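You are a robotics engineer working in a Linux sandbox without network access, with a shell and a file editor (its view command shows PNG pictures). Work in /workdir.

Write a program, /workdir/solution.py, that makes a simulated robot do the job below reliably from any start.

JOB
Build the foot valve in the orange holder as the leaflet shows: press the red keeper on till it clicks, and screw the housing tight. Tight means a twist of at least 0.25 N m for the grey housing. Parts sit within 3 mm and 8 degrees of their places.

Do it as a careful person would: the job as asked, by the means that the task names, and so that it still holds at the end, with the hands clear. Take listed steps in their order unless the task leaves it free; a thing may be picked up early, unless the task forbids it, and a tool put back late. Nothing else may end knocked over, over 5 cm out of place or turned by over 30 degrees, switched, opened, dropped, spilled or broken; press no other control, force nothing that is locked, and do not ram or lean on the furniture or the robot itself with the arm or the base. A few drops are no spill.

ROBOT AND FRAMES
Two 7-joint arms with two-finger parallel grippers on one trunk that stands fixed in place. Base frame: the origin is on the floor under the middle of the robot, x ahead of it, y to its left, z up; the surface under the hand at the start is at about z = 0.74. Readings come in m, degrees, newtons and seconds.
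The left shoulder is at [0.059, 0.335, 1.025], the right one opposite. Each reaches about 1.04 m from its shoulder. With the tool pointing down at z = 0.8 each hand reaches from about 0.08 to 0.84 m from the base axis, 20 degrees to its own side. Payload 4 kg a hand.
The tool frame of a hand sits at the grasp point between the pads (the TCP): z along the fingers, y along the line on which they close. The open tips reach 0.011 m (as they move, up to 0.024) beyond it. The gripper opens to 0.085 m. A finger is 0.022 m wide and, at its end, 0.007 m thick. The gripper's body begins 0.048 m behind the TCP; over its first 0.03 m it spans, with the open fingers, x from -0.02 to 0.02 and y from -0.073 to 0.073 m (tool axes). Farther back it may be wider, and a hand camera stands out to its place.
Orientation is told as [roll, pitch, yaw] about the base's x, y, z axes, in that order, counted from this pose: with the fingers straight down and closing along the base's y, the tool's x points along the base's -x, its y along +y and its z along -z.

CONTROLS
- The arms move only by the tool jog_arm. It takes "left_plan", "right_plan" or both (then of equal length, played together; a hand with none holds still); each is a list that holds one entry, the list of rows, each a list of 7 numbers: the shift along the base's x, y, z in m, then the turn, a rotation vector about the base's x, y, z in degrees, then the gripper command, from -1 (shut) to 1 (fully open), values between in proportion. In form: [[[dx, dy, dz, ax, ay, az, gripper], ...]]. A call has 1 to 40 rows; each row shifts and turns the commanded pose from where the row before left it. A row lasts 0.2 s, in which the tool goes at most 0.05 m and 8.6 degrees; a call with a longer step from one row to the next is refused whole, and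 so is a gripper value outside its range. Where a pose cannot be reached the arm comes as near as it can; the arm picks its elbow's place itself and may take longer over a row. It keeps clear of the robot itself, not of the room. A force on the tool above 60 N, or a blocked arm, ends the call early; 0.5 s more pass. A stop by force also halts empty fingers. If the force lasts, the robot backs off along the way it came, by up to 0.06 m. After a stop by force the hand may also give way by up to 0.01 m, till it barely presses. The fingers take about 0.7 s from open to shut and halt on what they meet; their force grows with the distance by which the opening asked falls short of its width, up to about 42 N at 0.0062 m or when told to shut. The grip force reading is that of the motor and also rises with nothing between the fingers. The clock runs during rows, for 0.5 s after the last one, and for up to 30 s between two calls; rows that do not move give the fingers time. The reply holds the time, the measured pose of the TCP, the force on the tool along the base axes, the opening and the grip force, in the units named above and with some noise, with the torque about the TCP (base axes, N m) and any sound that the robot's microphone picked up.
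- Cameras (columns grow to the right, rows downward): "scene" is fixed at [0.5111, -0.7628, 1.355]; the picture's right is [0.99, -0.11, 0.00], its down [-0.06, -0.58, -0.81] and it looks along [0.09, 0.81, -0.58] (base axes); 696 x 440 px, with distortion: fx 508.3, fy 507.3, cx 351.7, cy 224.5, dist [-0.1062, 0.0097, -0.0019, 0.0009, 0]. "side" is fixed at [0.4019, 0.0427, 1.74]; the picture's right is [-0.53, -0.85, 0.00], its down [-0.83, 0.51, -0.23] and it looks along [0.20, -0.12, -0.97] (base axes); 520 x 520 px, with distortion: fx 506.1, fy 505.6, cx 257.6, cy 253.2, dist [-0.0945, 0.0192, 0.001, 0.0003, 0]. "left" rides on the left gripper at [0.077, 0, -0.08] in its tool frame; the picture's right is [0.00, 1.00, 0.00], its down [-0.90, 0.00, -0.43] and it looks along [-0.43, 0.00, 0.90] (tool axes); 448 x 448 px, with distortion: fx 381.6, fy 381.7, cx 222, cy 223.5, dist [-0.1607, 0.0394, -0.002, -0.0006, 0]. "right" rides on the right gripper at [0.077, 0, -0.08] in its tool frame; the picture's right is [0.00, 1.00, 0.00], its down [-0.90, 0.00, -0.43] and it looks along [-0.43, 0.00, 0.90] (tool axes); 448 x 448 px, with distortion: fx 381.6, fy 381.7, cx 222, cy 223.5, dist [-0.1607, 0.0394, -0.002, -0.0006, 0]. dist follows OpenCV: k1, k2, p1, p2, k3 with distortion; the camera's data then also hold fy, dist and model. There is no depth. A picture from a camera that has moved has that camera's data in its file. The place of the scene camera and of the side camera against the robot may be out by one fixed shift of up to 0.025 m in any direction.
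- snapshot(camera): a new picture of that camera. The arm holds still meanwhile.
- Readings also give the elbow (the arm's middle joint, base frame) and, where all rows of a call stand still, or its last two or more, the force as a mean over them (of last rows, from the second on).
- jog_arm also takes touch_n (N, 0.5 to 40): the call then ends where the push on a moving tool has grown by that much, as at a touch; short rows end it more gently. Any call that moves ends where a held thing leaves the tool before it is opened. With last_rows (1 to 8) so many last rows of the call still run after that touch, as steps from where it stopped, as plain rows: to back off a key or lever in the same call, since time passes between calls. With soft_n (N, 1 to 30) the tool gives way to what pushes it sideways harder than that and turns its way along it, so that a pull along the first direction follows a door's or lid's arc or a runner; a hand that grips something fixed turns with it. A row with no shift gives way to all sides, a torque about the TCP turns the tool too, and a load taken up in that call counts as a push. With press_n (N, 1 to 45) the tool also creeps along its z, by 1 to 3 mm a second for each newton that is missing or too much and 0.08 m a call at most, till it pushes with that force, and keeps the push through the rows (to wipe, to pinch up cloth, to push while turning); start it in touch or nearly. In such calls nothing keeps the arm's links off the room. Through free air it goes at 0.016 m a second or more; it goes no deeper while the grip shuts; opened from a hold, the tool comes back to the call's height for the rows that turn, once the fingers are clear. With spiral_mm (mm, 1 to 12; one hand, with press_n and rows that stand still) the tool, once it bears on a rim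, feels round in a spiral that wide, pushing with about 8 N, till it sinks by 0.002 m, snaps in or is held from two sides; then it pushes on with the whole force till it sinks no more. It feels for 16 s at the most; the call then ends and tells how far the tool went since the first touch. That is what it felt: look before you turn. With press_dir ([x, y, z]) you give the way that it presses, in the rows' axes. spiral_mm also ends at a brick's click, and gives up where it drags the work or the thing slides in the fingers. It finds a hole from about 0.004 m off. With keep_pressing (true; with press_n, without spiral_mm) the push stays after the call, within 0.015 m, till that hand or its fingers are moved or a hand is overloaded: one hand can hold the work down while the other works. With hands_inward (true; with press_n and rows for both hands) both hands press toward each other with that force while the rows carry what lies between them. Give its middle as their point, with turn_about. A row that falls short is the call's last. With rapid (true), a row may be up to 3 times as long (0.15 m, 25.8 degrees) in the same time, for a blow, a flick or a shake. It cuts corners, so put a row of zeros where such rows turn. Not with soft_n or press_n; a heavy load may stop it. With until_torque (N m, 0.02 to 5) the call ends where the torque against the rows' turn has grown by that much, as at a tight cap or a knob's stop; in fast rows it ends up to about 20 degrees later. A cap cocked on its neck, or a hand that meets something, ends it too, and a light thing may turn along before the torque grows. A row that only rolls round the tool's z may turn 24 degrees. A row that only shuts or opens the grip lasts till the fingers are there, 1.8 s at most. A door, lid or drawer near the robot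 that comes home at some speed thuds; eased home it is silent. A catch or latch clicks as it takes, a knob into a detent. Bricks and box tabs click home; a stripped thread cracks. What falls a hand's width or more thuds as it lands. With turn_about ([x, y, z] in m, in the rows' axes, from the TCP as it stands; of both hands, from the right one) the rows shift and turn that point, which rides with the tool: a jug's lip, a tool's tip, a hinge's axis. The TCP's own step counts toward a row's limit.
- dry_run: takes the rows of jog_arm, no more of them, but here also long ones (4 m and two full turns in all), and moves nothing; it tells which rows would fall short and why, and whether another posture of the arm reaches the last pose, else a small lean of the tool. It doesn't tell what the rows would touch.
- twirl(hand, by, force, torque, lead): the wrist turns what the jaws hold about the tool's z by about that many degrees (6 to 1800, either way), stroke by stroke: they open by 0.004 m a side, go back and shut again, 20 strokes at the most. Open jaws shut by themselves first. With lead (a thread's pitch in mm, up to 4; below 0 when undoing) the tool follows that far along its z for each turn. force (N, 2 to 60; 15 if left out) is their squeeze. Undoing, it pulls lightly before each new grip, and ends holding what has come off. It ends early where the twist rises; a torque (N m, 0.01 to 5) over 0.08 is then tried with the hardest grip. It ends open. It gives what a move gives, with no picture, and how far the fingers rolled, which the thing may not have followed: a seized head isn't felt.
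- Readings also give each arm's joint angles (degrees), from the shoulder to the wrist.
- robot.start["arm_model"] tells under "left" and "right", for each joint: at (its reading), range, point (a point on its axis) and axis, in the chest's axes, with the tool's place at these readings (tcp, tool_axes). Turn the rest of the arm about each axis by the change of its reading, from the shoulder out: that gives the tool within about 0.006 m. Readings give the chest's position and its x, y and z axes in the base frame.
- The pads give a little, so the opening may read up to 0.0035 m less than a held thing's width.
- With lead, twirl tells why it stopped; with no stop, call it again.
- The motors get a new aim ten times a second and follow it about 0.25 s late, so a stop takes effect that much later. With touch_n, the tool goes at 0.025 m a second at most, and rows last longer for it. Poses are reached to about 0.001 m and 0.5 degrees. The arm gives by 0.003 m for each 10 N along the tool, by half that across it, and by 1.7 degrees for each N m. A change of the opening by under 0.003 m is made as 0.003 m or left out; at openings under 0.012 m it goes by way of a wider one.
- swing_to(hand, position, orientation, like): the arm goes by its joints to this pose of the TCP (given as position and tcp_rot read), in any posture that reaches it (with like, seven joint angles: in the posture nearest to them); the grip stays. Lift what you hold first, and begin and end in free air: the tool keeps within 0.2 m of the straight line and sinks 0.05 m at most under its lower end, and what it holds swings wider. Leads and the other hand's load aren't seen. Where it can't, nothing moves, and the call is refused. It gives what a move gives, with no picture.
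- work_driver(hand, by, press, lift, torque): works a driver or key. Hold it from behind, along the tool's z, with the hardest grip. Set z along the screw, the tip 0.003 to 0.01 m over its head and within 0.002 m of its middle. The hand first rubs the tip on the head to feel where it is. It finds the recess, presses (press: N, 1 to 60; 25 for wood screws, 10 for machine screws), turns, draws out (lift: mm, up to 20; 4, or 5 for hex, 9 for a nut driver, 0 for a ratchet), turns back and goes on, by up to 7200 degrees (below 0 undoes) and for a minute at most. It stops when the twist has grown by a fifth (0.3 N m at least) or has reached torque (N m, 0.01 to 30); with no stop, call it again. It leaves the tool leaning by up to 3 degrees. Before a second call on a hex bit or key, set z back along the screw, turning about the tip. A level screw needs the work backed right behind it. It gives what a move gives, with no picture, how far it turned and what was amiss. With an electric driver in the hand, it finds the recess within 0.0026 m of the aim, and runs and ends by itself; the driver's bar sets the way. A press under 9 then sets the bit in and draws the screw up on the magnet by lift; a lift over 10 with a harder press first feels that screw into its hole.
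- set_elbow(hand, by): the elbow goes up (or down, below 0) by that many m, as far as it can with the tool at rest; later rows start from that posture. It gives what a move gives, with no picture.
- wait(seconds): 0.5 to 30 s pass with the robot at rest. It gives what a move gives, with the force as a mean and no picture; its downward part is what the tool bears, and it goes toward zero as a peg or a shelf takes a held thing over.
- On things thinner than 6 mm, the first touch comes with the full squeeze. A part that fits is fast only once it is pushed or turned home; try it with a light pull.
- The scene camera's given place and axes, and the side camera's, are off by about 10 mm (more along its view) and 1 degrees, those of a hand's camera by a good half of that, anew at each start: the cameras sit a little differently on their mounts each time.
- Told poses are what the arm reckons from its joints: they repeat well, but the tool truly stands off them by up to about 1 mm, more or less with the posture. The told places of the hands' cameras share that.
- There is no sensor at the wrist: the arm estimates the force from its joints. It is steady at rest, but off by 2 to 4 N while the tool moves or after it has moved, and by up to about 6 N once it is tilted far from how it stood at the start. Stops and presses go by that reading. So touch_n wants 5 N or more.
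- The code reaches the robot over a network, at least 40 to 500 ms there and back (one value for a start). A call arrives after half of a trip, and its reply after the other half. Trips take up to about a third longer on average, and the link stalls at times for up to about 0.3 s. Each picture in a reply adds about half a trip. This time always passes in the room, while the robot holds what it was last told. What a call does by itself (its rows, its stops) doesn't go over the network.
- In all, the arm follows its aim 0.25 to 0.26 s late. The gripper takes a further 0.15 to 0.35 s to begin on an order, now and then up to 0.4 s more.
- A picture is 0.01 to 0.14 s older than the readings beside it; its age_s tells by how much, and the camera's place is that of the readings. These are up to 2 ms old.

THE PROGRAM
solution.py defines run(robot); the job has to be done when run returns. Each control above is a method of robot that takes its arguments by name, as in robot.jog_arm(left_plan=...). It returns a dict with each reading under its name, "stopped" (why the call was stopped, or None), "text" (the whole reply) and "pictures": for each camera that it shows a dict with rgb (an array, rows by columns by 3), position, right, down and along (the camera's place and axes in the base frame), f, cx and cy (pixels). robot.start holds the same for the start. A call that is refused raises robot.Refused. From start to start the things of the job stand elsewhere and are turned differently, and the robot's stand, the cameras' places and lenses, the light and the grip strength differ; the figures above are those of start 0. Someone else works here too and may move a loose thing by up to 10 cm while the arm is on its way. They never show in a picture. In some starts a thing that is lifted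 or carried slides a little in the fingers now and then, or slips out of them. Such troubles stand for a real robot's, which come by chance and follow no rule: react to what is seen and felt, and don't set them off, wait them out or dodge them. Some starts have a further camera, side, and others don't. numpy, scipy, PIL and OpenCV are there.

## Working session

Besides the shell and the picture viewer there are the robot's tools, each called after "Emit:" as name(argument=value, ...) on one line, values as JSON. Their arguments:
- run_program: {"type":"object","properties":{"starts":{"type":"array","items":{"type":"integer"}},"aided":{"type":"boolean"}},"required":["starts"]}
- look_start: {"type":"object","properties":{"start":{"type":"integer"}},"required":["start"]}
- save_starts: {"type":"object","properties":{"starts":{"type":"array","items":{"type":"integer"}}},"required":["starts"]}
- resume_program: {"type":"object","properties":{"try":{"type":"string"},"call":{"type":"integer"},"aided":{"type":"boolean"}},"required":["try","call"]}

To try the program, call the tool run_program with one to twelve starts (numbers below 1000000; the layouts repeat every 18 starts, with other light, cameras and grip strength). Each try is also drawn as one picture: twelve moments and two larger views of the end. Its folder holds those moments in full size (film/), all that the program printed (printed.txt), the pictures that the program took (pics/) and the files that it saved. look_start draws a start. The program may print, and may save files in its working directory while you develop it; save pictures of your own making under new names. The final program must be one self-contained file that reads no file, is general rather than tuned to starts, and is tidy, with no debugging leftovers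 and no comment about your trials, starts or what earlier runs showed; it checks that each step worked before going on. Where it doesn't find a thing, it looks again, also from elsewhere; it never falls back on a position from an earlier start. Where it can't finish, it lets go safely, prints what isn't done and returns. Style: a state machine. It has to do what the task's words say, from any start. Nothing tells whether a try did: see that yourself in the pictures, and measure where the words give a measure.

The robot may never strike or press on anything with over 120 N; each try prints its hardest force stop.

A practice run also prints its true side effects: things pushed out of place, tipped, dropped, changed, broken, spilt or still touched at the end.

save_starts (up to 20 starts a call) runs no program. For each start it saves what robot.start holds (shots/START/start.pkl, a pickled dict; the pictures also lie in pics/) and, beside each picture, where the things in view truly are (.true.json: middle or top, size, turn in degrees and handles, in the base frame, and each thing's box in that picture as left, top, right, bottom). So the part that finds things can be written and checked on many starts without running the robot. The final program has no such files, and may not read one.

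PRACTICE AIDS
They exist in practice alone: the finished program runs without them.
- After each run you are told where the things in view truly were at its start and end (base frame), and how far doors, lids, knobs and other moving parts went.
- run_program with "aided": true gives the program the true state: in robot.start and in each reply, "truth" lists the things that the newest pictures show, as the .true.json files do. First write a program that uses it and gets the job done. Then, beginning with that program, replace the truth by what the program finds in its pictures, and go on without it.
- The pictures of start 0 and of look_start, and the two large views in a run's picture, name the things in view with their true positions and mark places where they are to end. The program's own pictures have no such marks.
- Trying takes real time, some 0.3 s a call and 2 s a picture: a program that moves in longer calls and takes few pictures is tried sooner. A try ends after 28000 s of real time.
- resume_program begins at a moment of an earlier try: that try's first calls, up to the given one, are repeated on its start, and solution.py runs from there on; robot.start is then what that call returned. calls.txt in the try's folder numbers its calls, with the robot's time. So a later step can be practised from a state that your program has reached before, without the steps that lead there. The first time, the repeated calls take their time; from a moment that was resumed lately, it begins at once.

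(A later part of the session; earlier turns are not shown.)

View /tmp/a.png

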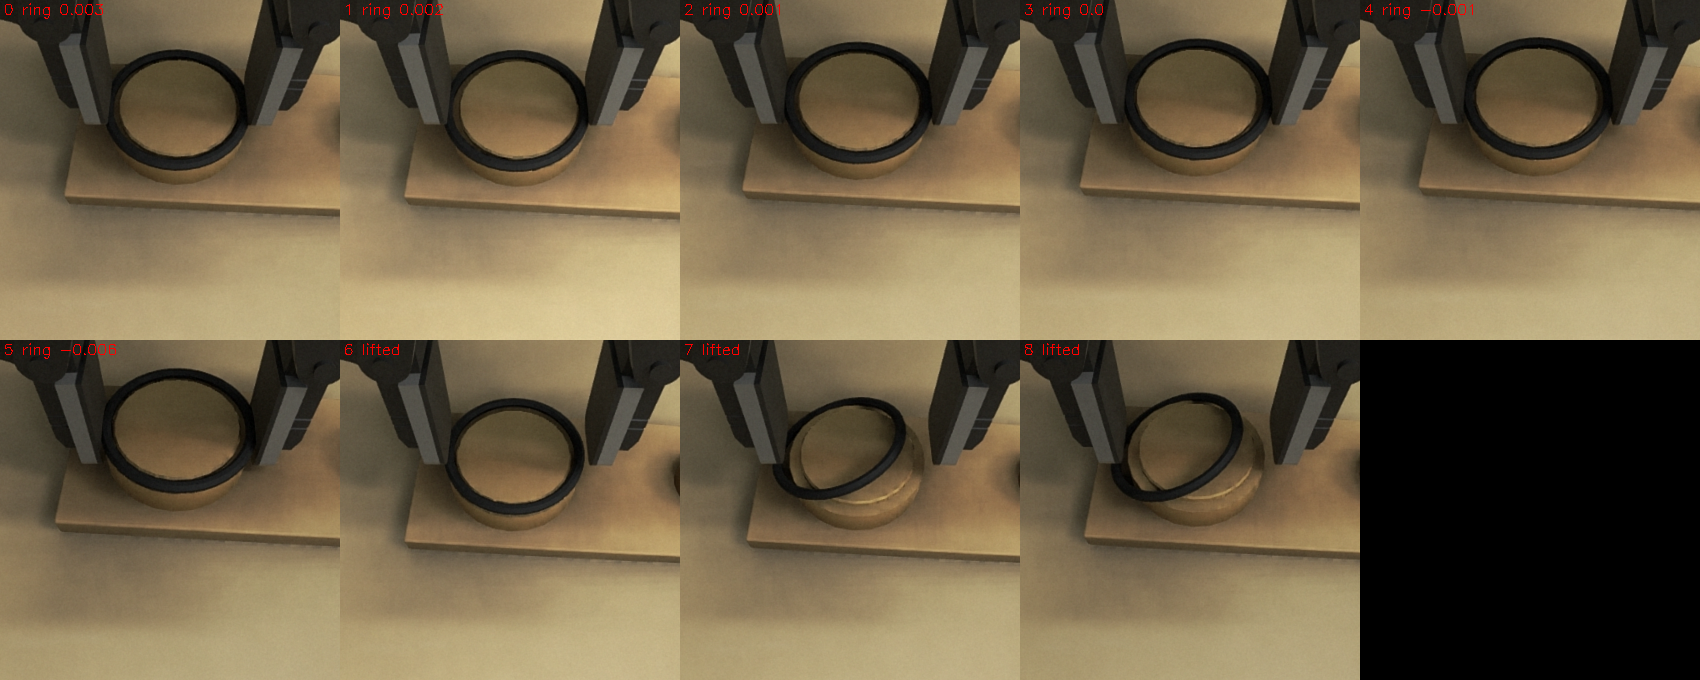

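```bash
cd /workdir; ls; ls dev runs; wc -l dev/*.py; cat dev/p0_head.py dev/p1_shapes.py
```

```text
dev
pics
runs
shots
solution.py
start0
dev:
base.py
e1.py
e2.py
e3.py
exp_arm.py
geo0.py
geo1.py
geo2.py
geo3.py
geo4.py
geo5.py
geofit.py
holders.json
holders.py
lib.py
mont.py
p0_head.py
p1_shapes.py
p2_vision.py
p3_fit.py
showlog.py

runs:
002_start3
003_start3
004_start3
005_start3
006_start3
007_start3
   30 dev/base.py
   29 dev/e1.py
   25 dev/e2.py
   16 dev/e3.py
   83 dev/exp_arm.py
   15 dev/geo0.py
   46 dev/geo1.py
   15 dev/geo2.py
   21 dev/geo3.py
   18 dev/geo4.py
   26 dev/geo5.py
   27 dev/geofit.py
   23 dev/holders.py
   20 dev/lib.py
   11 dev/mont.py
   81 dev/p0_head.py
   83 dev/p1_shapes.py
   96 dev/p2_vision.py
  130 dev/p3_fit.py
    8 dev/showlog.py
  803 total
"""Build the foot valve in the orange holder, in the order of the leaflet."""
import copy
import itertools
import math

import cv2
import numpy as np
from scipy.spatial.transform import Rotation

MM = 0.001
TABLE = 0.74
X, Y, UP = np.eye(3)
POINTING_DOWN = np.diag([-1.0, 1.0, -1.0])


# ---------------------------------------------------------------- geometry

def unit(v):
    return v / np.maximum(np.linalg.norm(v, axis=-1, keepdims=True), 1e-12)


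def turn(axis, degrees=1.0):
    """The rotation matrix for the rotation vector axis * degrees."""
    return Rotation.from_rotvec(np.asarray(axis, float) * degrees, degrees=True).as_matrix()


def rotvec(matrix):
    return Rotation.from_matrix(matrix).as_rotvec(degrees=True)


def angle(a, b):
    return math.degrees(math.acos(np.clip(unit(a) @ unit(b), -1, 1)))


def heading(v):
    return math.degrees(math.atan2(v[1], v[0]))


def wrap(degrees, period=360):
    return (degrees + period / 2) % period - period / 2


def align(a, b):
    """The smallest rotation that takes the direction a to the direction b."""
    axis = np.cross(a, b)
    return turn(unit(axis) if np.linalg.norm(axis) > 1e-9 else X, angle(a, b))


class Pose:
    """A place p and axes R. Poses compose with @ and map points when called."""

    def __init__(self, p, R=np.eye(3)):
        self.p, self.R = np.array(p, float), R

    def __call__(self, points):
        return points @ self.R.T + self.p

    def __matmul__(self, other):
        return Pose(self(other.p), self.R @ other.R)

    @property
    def axis(self):
        return self.R[:, 2]

    def inverse(self):
        return Pose(-self.R.T @ self.p, self.R.T)

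    def moved(self, shift, spin=(0, 0, 0)):
        return Pose(self.p + shift, turn(spin) @ self.R)


def tool_pose(position, yaw=0.0, lean=0.0):
    """A tool that closes level and leans its fingers away from its camera's side."""
    return Pose(position, turn(UP, yaw) @ turn(Y, -lean) @ POINTING_DOWN)


def fingertip(opening):
    """How far the tips reach beyond the TCP: the fingers swing on links as they close."""
    return math.sqrt(0.0575 ** 2 - (opening / 2 - 0.0055) ** 2) - 0.033


# ---------------------------------------------------------------- the parts' shapes

class Shape:
    """A turned solid. Its section is a loop of (radius, height[, is hexagonal]) in mm."""

    def __init__(self, section):
        corners = np.array([(*corner, 0)[:3] for corner in section], float) * [MM, MM, 1]
        self.section = corners
        self.radius, self.height = corners[:, 0].max(), corners[:, 1].max()
        loop = np.vstack([
            np.linspace(a, b, math.ceil(np.hypot(*(b - a)[:2]) / (2.5 * MM)), endpoint=False)
            for a, b in zip(corners, np.roll(corners, -1, 0))])
        around = np.linspace(0, 2 * np.pi, 72 if self.radius > 10 * MM else 36, endpoint=False)
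        radii = loop[:, :1] * (1 + loop[:, 2:] * self._hex_bulge(around))
        mesh = np.dstack([radii * np.cos(around), radii * np.sin(around), loop[:, 1:2] + 0 * radii])
        ahead, beside = np.roll(mesh, -1, 0), np.roll(mesh, -1, 1)
        across = np.roll(ahead, -1, 1)
        normals = np.cross(beside - ahead, across - mesh)
        area = np.linalg.norm(normals, axis=2) / 2
        normals = unit(normals)
        chosen = np.searchsorted(np.cumsum(area), np.linspace(0.001, 0.999, 500) * area.sum())
        self.skin = ((mesh + ahead + beside + across) / 4).reshape(-1, 3)[chosen]
        self.skin_normals = normals.reshape(-1, 3)[chosen]
        ends = np.vstack([beside, ahead]).reshape(-1, 3)
        starts = np.vstack([mesh, mesh]).reshape(-1, 3)
        sides = np.stack([np.vstack([normals, normals]).reshape(-1, 3),
                          np.vstack([np.roll(normals, 1, 0), np.roll(normals, 1, 1)]).reshape(-1, 3)])
        length = np.linalg.norm(ends - starts, axis=1)
        real = (length > 1e-5) & (np.linalg.norm(sides, axis=2).min(0) > 0.5)
        self.middles, self.tangents = ((starts + ends) / 2)[real], unit(ends - starts)[real]
        self.lengths, self.sides = length[real], sides[:, real]
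        self.outward = unit(self.sides.sum(0))
        self.creased = (self.sides[0] * self.sides[1]).sum(1) < 0.8

    @staticmethod
    def _hex_bulge(around):
        return 1 / np.cos(around % (np.pi / 3) - np.pi / 6) - 1

    def contains(self, points):
        radius, z = np.hypot(points[..., 0], points[..., 1]), points[..., 2]
        bulge = self._hex_bulge(np.arctan2(points[..., 1], points[..., 0]))
        inside = np.zeros(z.shape, bool)
        for (r0, z0, hex0), (r1, z1, hex1) in zip(self.section, np.roll(self.section, -1, 0)):
            if z0 != z1:
                wall = (r0 + (r1 - r0) * (z - z0) / (z1 - z0)) * (1 + hex0 * hex1 * bulge)
                inside ^= ((z0 > z) != (z1 > z)) & (radius < wall)
        return inside

    def blocks(self, points, directions):
        """Whether the rays from the points pass through the solid."""
        steps = np.linspace(0.8, 1.0, 30) * np.linspace(0.01, 1, 30) ** 1.3
        steps = steps * math.hypot(2 * self.radius, self.height)
        return self.contains(points[:, None] + directions[:, None] * steps[:, None]).any(1)

    def edges(self, eye):
        """The edges seen from the eye, and which of them border on the background."""
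        sight = unit(eye - self.middles)
        facing = (self.sides * sight).sum(2) > 0
        grazing = facing[0] != facing[1]
        index = np.flatnonzero(grazing | (self.creased & facing[0]))
        lifted = self.middles[index] + 0.3 * MM * self.outward[index]
        seen = ~self.blocks(lifted, sight[index])
        index, lifted = index[seen], lifted[seen]
        return index, grazing[index] & ~self.blocks(lifted, -sight[index])


def ring_section(radius, wall):
    around = np.radians(np.arange(-90, 270, 30))
    return [(radius + wall * math.cos(a), wall + wall * math.sin(a)) for a in around]


HOLDER = Shape([(20.5, 0, 1), (33.7, 0), (33.7, 9.7), (21.3, 9.8, 1), (20.5, 9, 1)])
STRAINER = Shape([(0, 0), (20, 0, 1), (20, 11, 1), (19.9, 11), (19.9, 41.5), (25.5, 41.5), (25.5, 45.5),
                  (20.3, 45.5), (20.3, 57.5), (17.5, 57.5), (17.5, 51.5), (14, 51.5), (14, 11), (0, 11)])
SEAT = Shape([(0, 0), (16.8, 0), (16.8, 11), (3, 11), (3, 46.7), (2, 47.7), (0, 47.7)])
DISC = Shape([(3.4, 0), (16, 0), (16, 4.3), (3.4, 4.3)])
FLANGE = Shape([(3.5, 0), (13.9, 0), (13.9, 3), (6.9, 3), (6.9, 10), (3.5, 10)])
SPRING = Shape([(4.9, 0), (6, 0), (6, 14.5), (4.9, 14.5)])
KEEPER = Shape([(3.2, 0), (8.9, 0), (8.9, 9.5), (0, 9.5), (0, 7), (3.2, 7)])
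O_RING = Shape(ring_section(22.9, 1.9))
HOUSING = Shape([(21, 0), (26.1, 0), (26.1, 48.5), (19, 60.5), (19, 84.7), (16, 84.7), (16, 60), (21, 48)])
```

```bash
cd /workdir; cat dev/p2_vision.py dev/p3_fit.py
```

```text
# ---------------------------------------------------------------- pictures

CAMERA_MOUNT = Pose([0.077, 0, -0.08], np.array([[0, -0.9028, -0.43], [1, 0, 0], [0, -0.43, 0.9028]]))


def ramp(x, low, high):
    return np.clip((x - low) / (high - low), 0, 1)


def sample(image, uv):
    """Bilinear reading of an image at an array (n, m, 2) of pixel places."""
    uv = uv.astype(np.float32)
    return cv2.remap(image, uv[..., 0], uv[..., 1], cv2.INTER_LINEAR, borderMode=cv2.BORDER_REPLICATE)


class View:
    """A hand camera's picture, with its colours told relative to the table's."""

    def __init__(self, picture, tool, opening, mount=CAMERA_MOUNT):
        self.tool, self.opening, self.mount = tool, opening, mount
        self.focal = np.array([picture['f'], picture.get('fy', picture['f'])])
        self.centre = np.array([picture['cx'], picture['cy']])
        self.dist = np.array(picture.get('dist', np.zeros(5)), float)
        self.rgb = np.asarray(picture['rgb'])[..., :3]
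        self.size = np.array(self.rgb.shape[1::-1])
        rgb = cv2.GaussianBlur(self.rgb.astype(np.float32), (0, 0), 0.7)
        red, green, blue = np.moveaxis(rgb, 2, 0)
        wood = (red > 1.15 * blue) & (red < 1.4 * green) & (green > 45) & (green > 1.08 * blue)
        table = np.median(rgb[wood] if wood.any() else rgb.reshape(-1, 3), axis=0) + 1
        relative = rgb / table
        red, green, blue = np.moveaxis(np.log(relative + 0.06), 2, 0)
        self.light, self.cool, self.ruddy = relative.mean(2), blue - (red + green) / 2, red - green
        opponent = np.array([[1 / 3, -0.75, 1.5], [1 / 3, -0.75, -1.5], [1 / 3, 1.5, 0]])
        self.tones = (relative @ opponent).astype(np.float32)
        self.gain = 1 / (cv2.GaussianBlur(self.light, (0, 0), 12)[..., None] + 0.25)
        self.cache = {}

    @property
    def camera(self):
        return self.tool @ self.mount

    def remounted(self, mount):
        other = copy.copy(self)
        other.mount = mount
        return other

    def mask(self, colour):
        if colour not in self.cache:
            self.cache[colour] = COLOURS[colour](self).astype(np.float32)
        return self.cache[colour]

    def slopes(self, colour, blur):
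        """The change per pixel of the three tones and of the colour's mask, rightward and downward."""
        if (colour, blur) not in self.cache:
            image = cv2.GaussianBlur(np.dstack([self.tones, self.mask(colour)]), (0, 0), blur - 0.4)
            scale = blur * np.dstack([self.gain] * 3 + [np.ones_like(self.gain)])
            self.cache[colour, blur] = [scale * slope for slope in np.gradient(image, axis=(1, 0))]
        return self.cache[colour, blur]

    def project(self, points):
        local = self.camera.inverse()(points)
        flat = np.clip(local[..., :2] / np.maximum(local[..., 2:], 1e-3), -1.3, 1.3)
        k1, k2, p1, p2, k3 = self.dist
        x, y, r2 = flat[..., 0], flat[..., 1], (flat ** 2).sum(-1)
        radial = 1 + r2 * (k1 + r2 * (k2 + r2 * k3))
        bent = np.stack([x * radial + 2 * p1 * x * y + p2 * (r2 + 2 * x * x),
                         y * radial + p1 * (r2 + 2 * y * y) + 2 * p2 * x * y], -1)
        return bent * self.focal + self.centre

    def ray(self, uv):
        flat = (np.reshape(uv, (-1, 1, 2)) - self.centre) / self.focal
        flat = cv2.undistortPoints(flat, np.eye(3), self.dist).reshape(-1, 2)
        return np.c_[flat, np.ones(len(flat))] @ self.camera.R.T

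    def at_height(self, uv, z):
        """Where the rays through the pixels meet the level z."""
        rays = self.ray(uv)
        return self.camera.p + rays * ((z - self.camera.p[2]) / np.minimum(rays[:, 2], -0.05))[:, None]

    def shows(self, points, margin=3):
        """Which points lie in the picture, and not behind the fingers."""
        uv = self.project(points)
        seen = ((uv > margin) & (uv < self.size - margin)).all(-1)
        eye, half, tip = self.mount.p, self.opening / 2, fingertip(self.opening)
        rays = self.tool.inverse()(points) - eye
        rays = np.where(np.abs(rays) < 1e-9, 1e-9, rays)
        boxes = [([-0.0118, half - 0.0008, tip - 0.04], [0.0118, half + 0.008, tip + 0.0008]),
                 ([-0.0100, half + 0.0050, tip - 0.04], [0.0100, half + 0.016, tip - 0.002]),
                 ([-0.0200, half - 0.0020, -0.05], [0.0200, half + 0.05, tip - 0.032])]
        for box, side in itertools.product(boxes, (1, -1)):
            cuts = (np.array(box)[:, None] * [1, side, 1] - eye) / rays
            enter, leave = cuts.min(0).max(-1), cuts.max(0).min(-1)
            seen &= ~((enter < leave) & (enter < 1))
        return seen


# ---------------------------------------------------------------- fitting shapes to pictures

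COLOURS = {
    'orange': lambda v: ramp(v.ruddy, 0.3, 0.6),
    'red': lambda v: ramp(v.ruddy, 0.4, 0.8),
    'blue': lambda v: ramp(v.cool, 0.45, 0.85),
    'grey': lambda v: ramp(v.cool, 0.15, 0.4) * ramp(-v.cool, -1.0, -0.8),
    'white': lambda v: ramp(v.cool, 0.08, 0.28) * ramp(-v.cool, -0.8, -0.6) * ramp(v.light, 0.3, 0.55),
    'steel': lambda v: ramp(v.cool, 0.06, 0.26) * ramp(-v.cool, -0.8, -0.6),
    'black': lambda v: ramp(-v.light, -0.55, -0.35) * ramp(v.cool, 0.0, 0.2) * ramp(-v.cool, -0.8, -0.6),
    'brass': lambda v: ramp(-v.cool, 0.15, 0.4) * ramp(-v.ruddy, -0.5, -0.3),
}


class Trace:
    """The edges that a view should show of a shape, and how well the picture bears them out."""

    def __init__(self, view, shape, colour, pose, cover=()):
        self.view, self.shape, self.colour, self.pose, self.cover = view, shape, colour, pose, cover
        index, border = shape.edges(pose.inverse()(view.camera.p))
        seen = self.visible(pose(shape.middles[index]))
        self.seen = seen.mean() if len(seen) else 0.0
        index, self.border = index[seen], border[seen]
        self.points = shape.middles[index]
        self.uv = view.project(pose(self.points))
        along = view.project(pose(self.points + 0.1 * MM * shape.tangents[index])) - self.uv
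        outward = view.project(pose(self.points + 0.1 * MM * shape.outward[index])) - self.uv
        self.normals = unit(along)[:, ::-1] * [1, -1]
        self.normals *= np.where((self.normals * outward).sum(1, keepdims=True) < 0, -1, 1)
        self.weights = np.linalg.norm(along, axis=1) * shape.lengths[index] / (0.1 * MM)

    def visible(self, points):
        seen = self.view.shows(points)
        for shape, pose in self.cover:
            local = pose.inverse()
            seen &= ~shape.blocks(local(points), unit(local(self.view.camera.p) - local(points)))
        return seen

    def evidence(self, shifts, blur):
        """For each edge piece and each of its shifts: the contrast, and the likeness to that edge."""
        du, dv = (sample(slope, self.uv[:, None] + shifts) for slope in self.view.slopes(self.colour, blur))
        nu, nv = self.normals.T[:, :, None, None]
        across, along = du * nu + dv * nv, dv * nu - du * nv
        contrast = np.linalg.norm(across[..., :3], axis=2) - 0.5 * np.linalg.norm(along[..., :3], axis=2)
        contrast = np.maximum(contrast, 0)
        step = np.maximum(-across[..., 3] - 0.5 * np.abs(along[..., 3]), 0)
        return contrast, 0.6 * (contrast / (contrast + 0.04) + self.border[:, None] * step / (step + 0.1))

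    def skin(self):
        """Where the shape's visible surface lies in the picture, and each spot's share of it."""
        points = self.pose(self.shape.skin)
        sight = unit(self.view.camera.p - points)
        share = ((self.shape.skin_normals @ self.pose.R.T) * sight).sum(1)
        seen = np.flatnonzero(share > 0.2)
        lifted = self.shape.skin[seen] + 0.3 * MM * self.shape.skin_normals[seen]
        seen = seen[~self.shape.blocks(lifted, sight[seen] @ self.pose.R) & self.visible(points[seen])]
        return self.view.project(points[seen]), share[seen]

    def scores(self, shifts, blur):
        """For each shift of the whole shape: its edges found, and its colour in it but not round it."""
        uv, share = self.skin()
        if self.border.sum() < 5 or len(uv) < 3:
            return np.zeros(len(shifts))
        mask = self.view.mask(self.colour)
        edges = np.average(self.evidence(shifts, blur)[1], axis=0, weights=self.weights)
        fill = np.average(sample(mask, uv[:, None] + shifts), axis=0, weights=share)
        around = (self.uv + (2.5 + blur) * self.normals)[self.border]
        spill = np.average(sample(mask, around[:, None] + shifts), axis=0, weights=self.weights[self.border])
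        return edges + 0.5 * (fill - spill)

    def score(self):
        return self.scores(np.zeros((1, 2)), 1.0)[0]

    def search(self, reach, normal):
        """The best score within reach (m), and the pose slid there in the plane with that normal."""
        view, middle = self.view, self.pose(UP * self.shape.height / 2)
        pixels = reach * view.focal[0] / np.linalg.norm(middle - view.camera.p)
        line = np.linspace(-pixels, pixels, 2 * min(10, math.ceil(pixels / 1.5)) + 1)
        shifts = np.array([shift for shift in itertools.product(line, line) if np.hypot(*shift) <= pixels])
        scores = self.scores(shifts, 1.0 if line[1] - line[0] < 2 else 2.0)
        ray = view.ray(view.project(middle) + shifts[scores.argmax()])[0]
        found = view.camera.p + ray * ((middle - view.camera.p) @ normal) / (ray @ normal)
        return scores.max(), self.pose.moved(found - middle)

    def match(self, window):
        """Seek each edge piece along its normal: where it is found, and with what weight."""
        offsets = np.linspace(-window, window, 41)
        contrast, evidence = self.evidence(offsets[:, None] * self.normals[:, None], 1.0)
        best = (evidence * (1 - 0.3 * (offsets / window) ** 2)).argmax(1)
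        rows = np.arange(len(best))
        for _ in range(round(30 / window)):
            nearby = np.clip(best[:, None] + [0, -1, 1], 0, len(offsets) - 1)
            best = nearby[rows, contrast[rows[:, None], nearby].argmax(1)]
        peaked = (best > 0) & (best < len(offsets) - 1)
        return self.uv + offsets[best, None] * self.normals, peaked * evidence[rows, best] ** 2 * self.weights


def adjust(spreads, scene, windows=(4, 2.5, 1.5)):
    """Find the unknowns for which the scene's shapes lie best on the pictures' edges.

    scene(unknowns) lists (view, mount, shape, colour, pose, cover); each unknown is expected
    within its spread of zero.
    """
    spreads = np.array(spreads, float)
    x = np.zeros(len(spreads))
    for window in windows:
        traces = [Trace(view.remounted(mount), *rest) for view, mount, *rest in scene(x * spreads)]
        used = [k for k, trace in enumerate(traces) if len(trace.uv)]
        if not used:
            break
        found, weights = zip(*(traces[k].match(window) for k in used))
        weights = np.concatenate(weights) * 0.3

        def misses(at):
            items = scene(at * spreads)
            return np.concatenate([
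                ((items[k][0].remounted(items[k][1]).project(items[k][4](traces[k].points)) - uv)
                 * traces[k].normals).sum(1) for k, uv in zip(used, found)])

        miss = misses(x)
        slopes = np.stack([(misses(x + 1e-3 * e) - miss) / 1e-3 for e in np.eye(len(x))], 1)
        step = np.zeros(len(x))
        for _ in range(6):
            trust = weights / (1 + ((miss + slopes @ step) / (0.4 * window)) ** 2)
            step = -np.linalg.solve(slopes.T @ (trust[:, None] * slopes) + np.eye(len(x)),
                                    slopes.T @ (trust * miss) + x)
        x += step
    return x * spreads
```

```bash
cd /workdir; cat dev/exp_arm.py dev/e1.py dev/e3.py dev/lib.py dev/showlog.py
```

```text
import pickle
np.set_printoptions(precision=2,suppress=True,linewidth=160)
def rot_of(rpy): return Rotation.from_euler('xyz',rpy,degrees=True).as_matrix()@POINTING_DOWN
LOG=[]
class Hand:
    def __init__(s,robot,name):
        s.robot,s.name,s.mount=robot,name,CAMERA_MOUNT; s.read(robot.start); s.asked=0.085
    def read(s,r):
        s.r=r; n=s.name
        s.tool=Pose(r[n+'_position'],rot_of(r[n+'_tcp_rot'])); s.opening=r[n+'_grip_width']; s.force=np.array(r[n+'_ft_force']); s.joints=r[n+'_joint angles']
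    def rows(s,a,b,step=0.04,astep=8):
        d=b.p-a.p; w=rotvec(b.R@a.R.T); n=max(1,math.ceil(np.linalg.norm(d)/step),math.ceil(np.linalg.norm(w)/astep))
        return [[*(d/n),*(w/n)]]*n
    def jog(s,rows,**kw):
        g=min(1,s.asked/0.085*2-1)
        for i in range(0,len(rows),40):
            r=s.robot.jog_arm(**{s.name+'_plan':[[[float(v) for v in row]+[g] for row in rows[i:i+40]]]},**kw); s.read(r)
            extra={k:v for k,v in r.items() if not(k.startswith(('left','right','chest')) or k in('text','pictures','truth','time','stopped'))}
            if r['stopped'] or extra: print('   >>',r['stopped'],extra)
            if r['stopped']: break
        return r
    def move(s,*poses,step=0.04,**kw):
        rows=[]; a=s.tool
        for b in poses: rows+=s.rows(a,b,step); a=b
        return s.jog(rows+[[0]*6],**kw)
    def settle(s,pose):
        for _ in range(3):
            s.move(pose)
            e=(s.tool.p-pose.p)*1e3; a=rotvec(s.tool.R@pose.R.T); print('   settle',e,a)
            if np.linalg.norm(e)<0.25 and np.linalg.norm(a)<0.25: break
    def grip(s,w):
        s.asked=w; s.jog([[0]*6]*3); print('   grip',w,'->',s.opening,s.r[s.name+'_finger_force'])
    def look(s,tag=''):
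        p=s.robot.snapshot(camera=s.name)['pictures'][s.name]
        LOG.append((tag,s.name,p,s.tool.p,s.tool.R,s.opening,s.mount.p,s.mount.R)); pickle.dump(LOG,open('views.pkl','wb'))
        return View(p,s.tool,s.opening,s.mount)
    def vantage(s,target,dist,yaw=0,lean=0):
        t=tool_pose(target,yaw,lean); c=t@CAMERA_MOUNT
        return t.moved(target-dist*c.axis-c.p)
    def state(s,tag): print(tag,s.tool.p*1e3,'F',s.force,'T',s.r[s.name+'_wrist_torque'],'w',s.opening)
def truth(h,name):
    for t in h.robot.snapshot(camera='side').get('truth',[]):
        if name in t['name']: print('   TRUE',t['name'],t['centre'],t['yaw'],t['tilt'],t['foot_top_z'])
def locate(h,shape,col,pose,reach=0.008,yaw=False,tag='',z=0.01,cover=()):
    v=h.look(tag); s,pose=Trace(v,shape,col,pose,cover).search(reach,UP)
    x=adjust([3,3,z,5 if yaw else .01],lambda x:[(v,v.mount,shape,col,pose.moved(x[:3]*MM,UP*x[3]),cover)])
    pose=pose.moved(x[:3]*MM,UP*x[3]); print('   loc',tag,pose.p*1e3,round(heading(pose.R[:,0]),1),round(Trace(v,shape,col,pose,cover).score(),2)); return pose
def inhand(v,shape,col,held,G):
    def f(x): return Pose(G+x[:3]*MM,turn(x[3:6]))@Pose(-G)@held
    x=adjust([2,.4,1,1,3,2],lambda x:[(v,v.mount,shape,col,v.tool@f(x),())])
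    print('   inhand',x,round(Trace(v,shape,col,v.tool@f(x)).score(),2)); return f(x)
def hands(robot):
    L,R=Hand(robot,'left'),Hand(robot,'right')
    L.mount=CAMERA_MOUNT.moved(np.array([.9,2.7,-.2])*MM,[.22,-.69,-.64]); R.mount=CAMERA_MOUNT.moved(np.array([-1.5,-1.8,7])*MM,[-.03,-.3,-.19])
    return L,R
def pick(h,shape,col,pose,d,tipz,ask=0,yaw=0,hexy=False,tag=''):
    z=pose.p[2]+tipz+fingertip(d)
    h.asked=min(.085,d+0.02)
    h.move(tool_pose([*h.tool.p[:2],0.95]),tool_pose([*pose.p[:2],0.95],yaw),tool_pose([*pose.p[:2],z+0.05],yaw))
    pose=locate(h,shape,col,pose,yaw=hexy,tag=tag)
    h.settle(tool_pose([*pose.p[:2],z],yaw)); pose2=locate(h,shape,col,pose,0.002,yaw=hexy,tag=tag)
    h.grip(ask); held=h.tool.inverse()@pose2; held.p[1]=0
    h.move(h.tool.moved(UP*0.02),step=0.01); h.move(tool_pose([*pose.p[:2],0.95],yaw)); h.state('lifted')
    return held
def hover(h,shape,col,held,G,target,tshape,tcol,tpose,lift,hexy=False,tag=''):
    """align the held part over target; returns held"""
    for k in range(2):
        cur=h.tool@held
        R=align(cur.axis,UP)@cur.R
        if hexy: R=turn(UP,wrap(heading(tpose.R[:,0])-heading(R[:,0]),60))@R
        goal=Pose([*tpose.p[:2],target+lift],R)@held.inverse()
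        if k==0: h.move(Pose([*goal.p[:2],0.95],goal.R))
        h.settle(goal); v=h.look(tag); held=inhand(v,shape,col,held,G)
        cover=[(shape,v.tool@held)]
        x=adjust([2,2,.5,2 if hexy else .01],lambda x:[(v,v.mount,tshape,tcol,tpose.moved(x[:3]*MM,UP*x[3]),cover)])
        tpose=tpose.moved(x[:3]*MM,UP*x[3]); print('   target',tpose.p*1e3,x,'off',((v.tool@held).p-tpose.p)*1e3)
    cur=h.tool@held; h.settle(h.tool.moved([*(tpose.p-cur.p)[:2],0]))
    return held
def lower(h,held,z,touch=8):
    h.move(h.tool.moved(UP*(z-(h.tool@held).p[2])),step=0.003,touch_n=touch); h.state('lowered'); print('   part at',(h.tool@held).p*1e3)
def leave(h,d):
    h.grip(min(.085,d+0.012)); h.move(h.tool.moved(UP*0.06),step=0.02); h.look('after')
def park(h): h.move(tool_pose([*h.tool.p[:2],0.97]),tool_pose([0.45,0.33 if h.name=='left' else -0.33,1.0]))
def run(robot):
    L,R=hands(robot); H=Pose([.5675,.05,.75]); park(R)
    held=pick(L,STRAINER,'blue',Pose([.586,.196,.74],turn(UP,2)),0.0406,0.047,hexy=True,tag='strainer')
    held=hover(L,STRAINER,'blue',held,np.array([0,0,.017]),.75,HOLDER,'orange',H,0.025,True,'hover strainer')
    lower(L,held,0.748); leave(L,0.04); truth(L,'strainer'); S=locate(L,STRAINER,'blue',H,0.003,True,'placed',z=2); park(L)
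    S=Pose([*S.p[:2],.75],S.R)
    held=pick(R,SEAT,'white',Pose([.503,-.214,.74]),0.006,0.027,tag='seat')
    held=hover(R,SEAT,'white',held,np.array([0,0,.014]),.8015,STRAINER,'blue',S,0.02,tag='hover seat')
    lower(R,held,0.7995); leave(R,0.012); truth(R,'seat'); E=locate(R,SEAT,'white',S.moved(UP*.0515),0.003,tag='placed',z=2,cover=[(STRAINER,S)]); park(R)
    E=Pose([*E.p[:2],.8015])
    held=pick(L,DISC,'black',Pose([.694,.212,.759]),0.032,-0.002,ask=0.028,tag='disc')
    held=hover(L,DISC,'black',held,np.array([0,0,.02]),.8495,SEAT,'white',E,0.01,tag='hover disc')
    lower(L,held,0.816); leave(L,0.032); truth(L,'disc'); park(L)
    held=pick(R,FLANGE,'brass',Pose([.65,-.085,.759]),0.0138,0.0038,tag='flange')
    held=hover(R,FLANGE,'brass',held,np.array([0,0,.021]),.8495,STRAINER,'blue',S,0.01,tag='hover flange')
    lower(R,held,0.815); leave(R,0.014); truth(R,'flange')
    held=pick(R,SPRING,'steel',Pose([.615,-.278,.74]),0.012,0.003,ask=0.009,tag='spring')
    held=hover(R,SPRING,'steel',held,np.array([0,0,.018]),.8495,STRAINER,'blue',S,0.01,tag='hover spring')
    lower(R,held,0.826); leave(R,0.012); truth(R,'spring')
    held=pick(R,KEEPER,'red',Pose([.584,-.173,.759]),0.018,-0.001,tag='keeper')
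    held=hover(R,KEEPER,'red',held,np.array([0,0,.019]),.8495,STRAINER,'blue',S,0.01,tag='hover keeper')
    lower(R,held,0.838)
    for k in range(8):
        R.move(R.tool.moved(-UP*0.0015),step=0.001); R.state('push')
        if R.force[2]>40: break
    R.move(R.tool.moved(UP*0.005)); R.state('back'); leave(R,0.018); truth(R,'keeper'); park(R)
    held=pick(L,O_RING,'black',Pose([.698,.287,.759]),0.0496,-0.002,ask=0.046,tag='oring')
    held=hover(L,O_RING,'black',held,np.array([0,0,.017]),.8495,STRAINER,'blue',S,0.01,tag='hover oring')
    lower(L,held,0.7985); leave(L,0.05); truth(L,'ring'); park(L)
def run(robot):
    L,R=hands(robot); S=Pose([.5677,.05,.75])
    R.grip(0); R.move(tool_pose([.568,.0503,.856+.024+.008])); R.jog([[0,0,-.002,0,0,0]]*8,touch_n=6); R.jog([[0]*6]*8,press_n=28); R.move(R.tool.moved(UP*.06)); park(R)
    L.asked=.065; P=Pose([.697,.2877,.759])
    L.move(tool_pose([.697,.2877,.95]),tool_pose([.697,.2877,.82]))
    for tipz in (0.003,0.002,0.001,0.0,-0.001,-0.006):
        L.settle(tool_pose([.697,.2877,.759+tipz+0.0208])); L.state(f'tipz {tipz}')
        for w in (0.050,0.046,0.042): 
            L.grip(w)
            if w==0.046: L.look(f'ring {tipz}')
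        L.grip(0.062); truth(L,'o-ring')
    for tipz,ask in ((0.0005,0.046),(0.0005,0.048),(-0.002,0.049)):
        L.settle(tool_pose([.697,.2877,.759+tipz+0.0208])); L.state(f'tipz {tipz}'); L.grip(ask)
        for k in range(4): L.jog([[0,0,.002,0,0,0],[0]*6]); L.state('up')
        L.look('lifted'); truth(L,'o-ring'); truth(L,'short')
        L.jog([[0,0,-.002,0,0,0]]*4); L.grip(0.062)
import pickle,sys,glob,json,os
_src=''.join(open('/workdir/dev/'+f).read() for f in sorted(os.listdir('/workdir/dev')) if f[0]=='p' and f[1].isdigit() and f.endswith('.py'))
exec(compile(_src,'solution_src','exec'))
def rot_of(rpy): return Rotation.from_euler('xyz',rpy,degrees=True).as_matrix()@POINTING_DOWN
def overlay(view,items,half=80,sc=4,centre=None,flip=False):
    c=view.project(items[0][1](np.array([0,0,items[0][0].height/2]))) if centre is None else np.array(centre)
    M=np.array([[sc,0,-(c[0]-half)*sc],[0,sc,-(c[1]-half)*sc]],float); n=int(2*half*sc)
    im=cv2.warpAffine(np.ascontiguousarray(view.rgb[...,::-1]),M,(n,n),flags=cv2.INTER_CUBIC)
    for shape,pose in items:
        idx,border=shape.edges(pose.inverse()(view.camera.p)); P=pose(shape.middles[idx])
        ok=view.shows(P); uv=view.project(P)@M[:,:2].T+M[:,2]
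        for q,b,o in zip(uv,border,ok):
            if o: cv2.circle(im,(int(round(q[0])),int(round(q[1]))),1,(0,255,0) if b else (255,0,255),-1)
    return im[::-1,::-1].copy() if flip else im
def grid(ims,cols,size=None):
    if size: ims=[cv2.resize(i,(size,size),interpolation=cv2.INTER_AREA) for i in ims]
    H=max(i.shape[0] for i in ims); W=max(i.shape[1] for i in ims); rows=(len(ims)+cols-1)//cols
    M=np.zeros((rows*H,cols*W,3),np.uint8)
    for k,i in enumerate(ims): M[k//cols*H:k//cols*H+i.shape[0],k%cols*W:k%cols*W+i.shape[1]]=i
    return M
exec(open('dev/lib.py').read())
L=pickle.load(open(sys.argv[1]+'/views.pkl','rb')); sel=sys.argv[2].split(',') if len(sys.argv)>2 else ['']
ims=[]
for k,(tag,h,p,tp,tR,w,mp,mR) in enumerate(L):
    if any((s.isdigit() and int(s)==k) or (not s.isdigit() and s in tag) for s in sel):
        i=np.ascontiguousarray(p['rgb'][60:400,52:392,::-1][::-1,::-1]); cv2.putText(i,f'{k} {tag}',(3,14),0,.5,(0,0,255),1); ims.append(i)
cv2.imwrite('/tmp/a.png',grid(ims,5))
print(len(L),len(ims))
```

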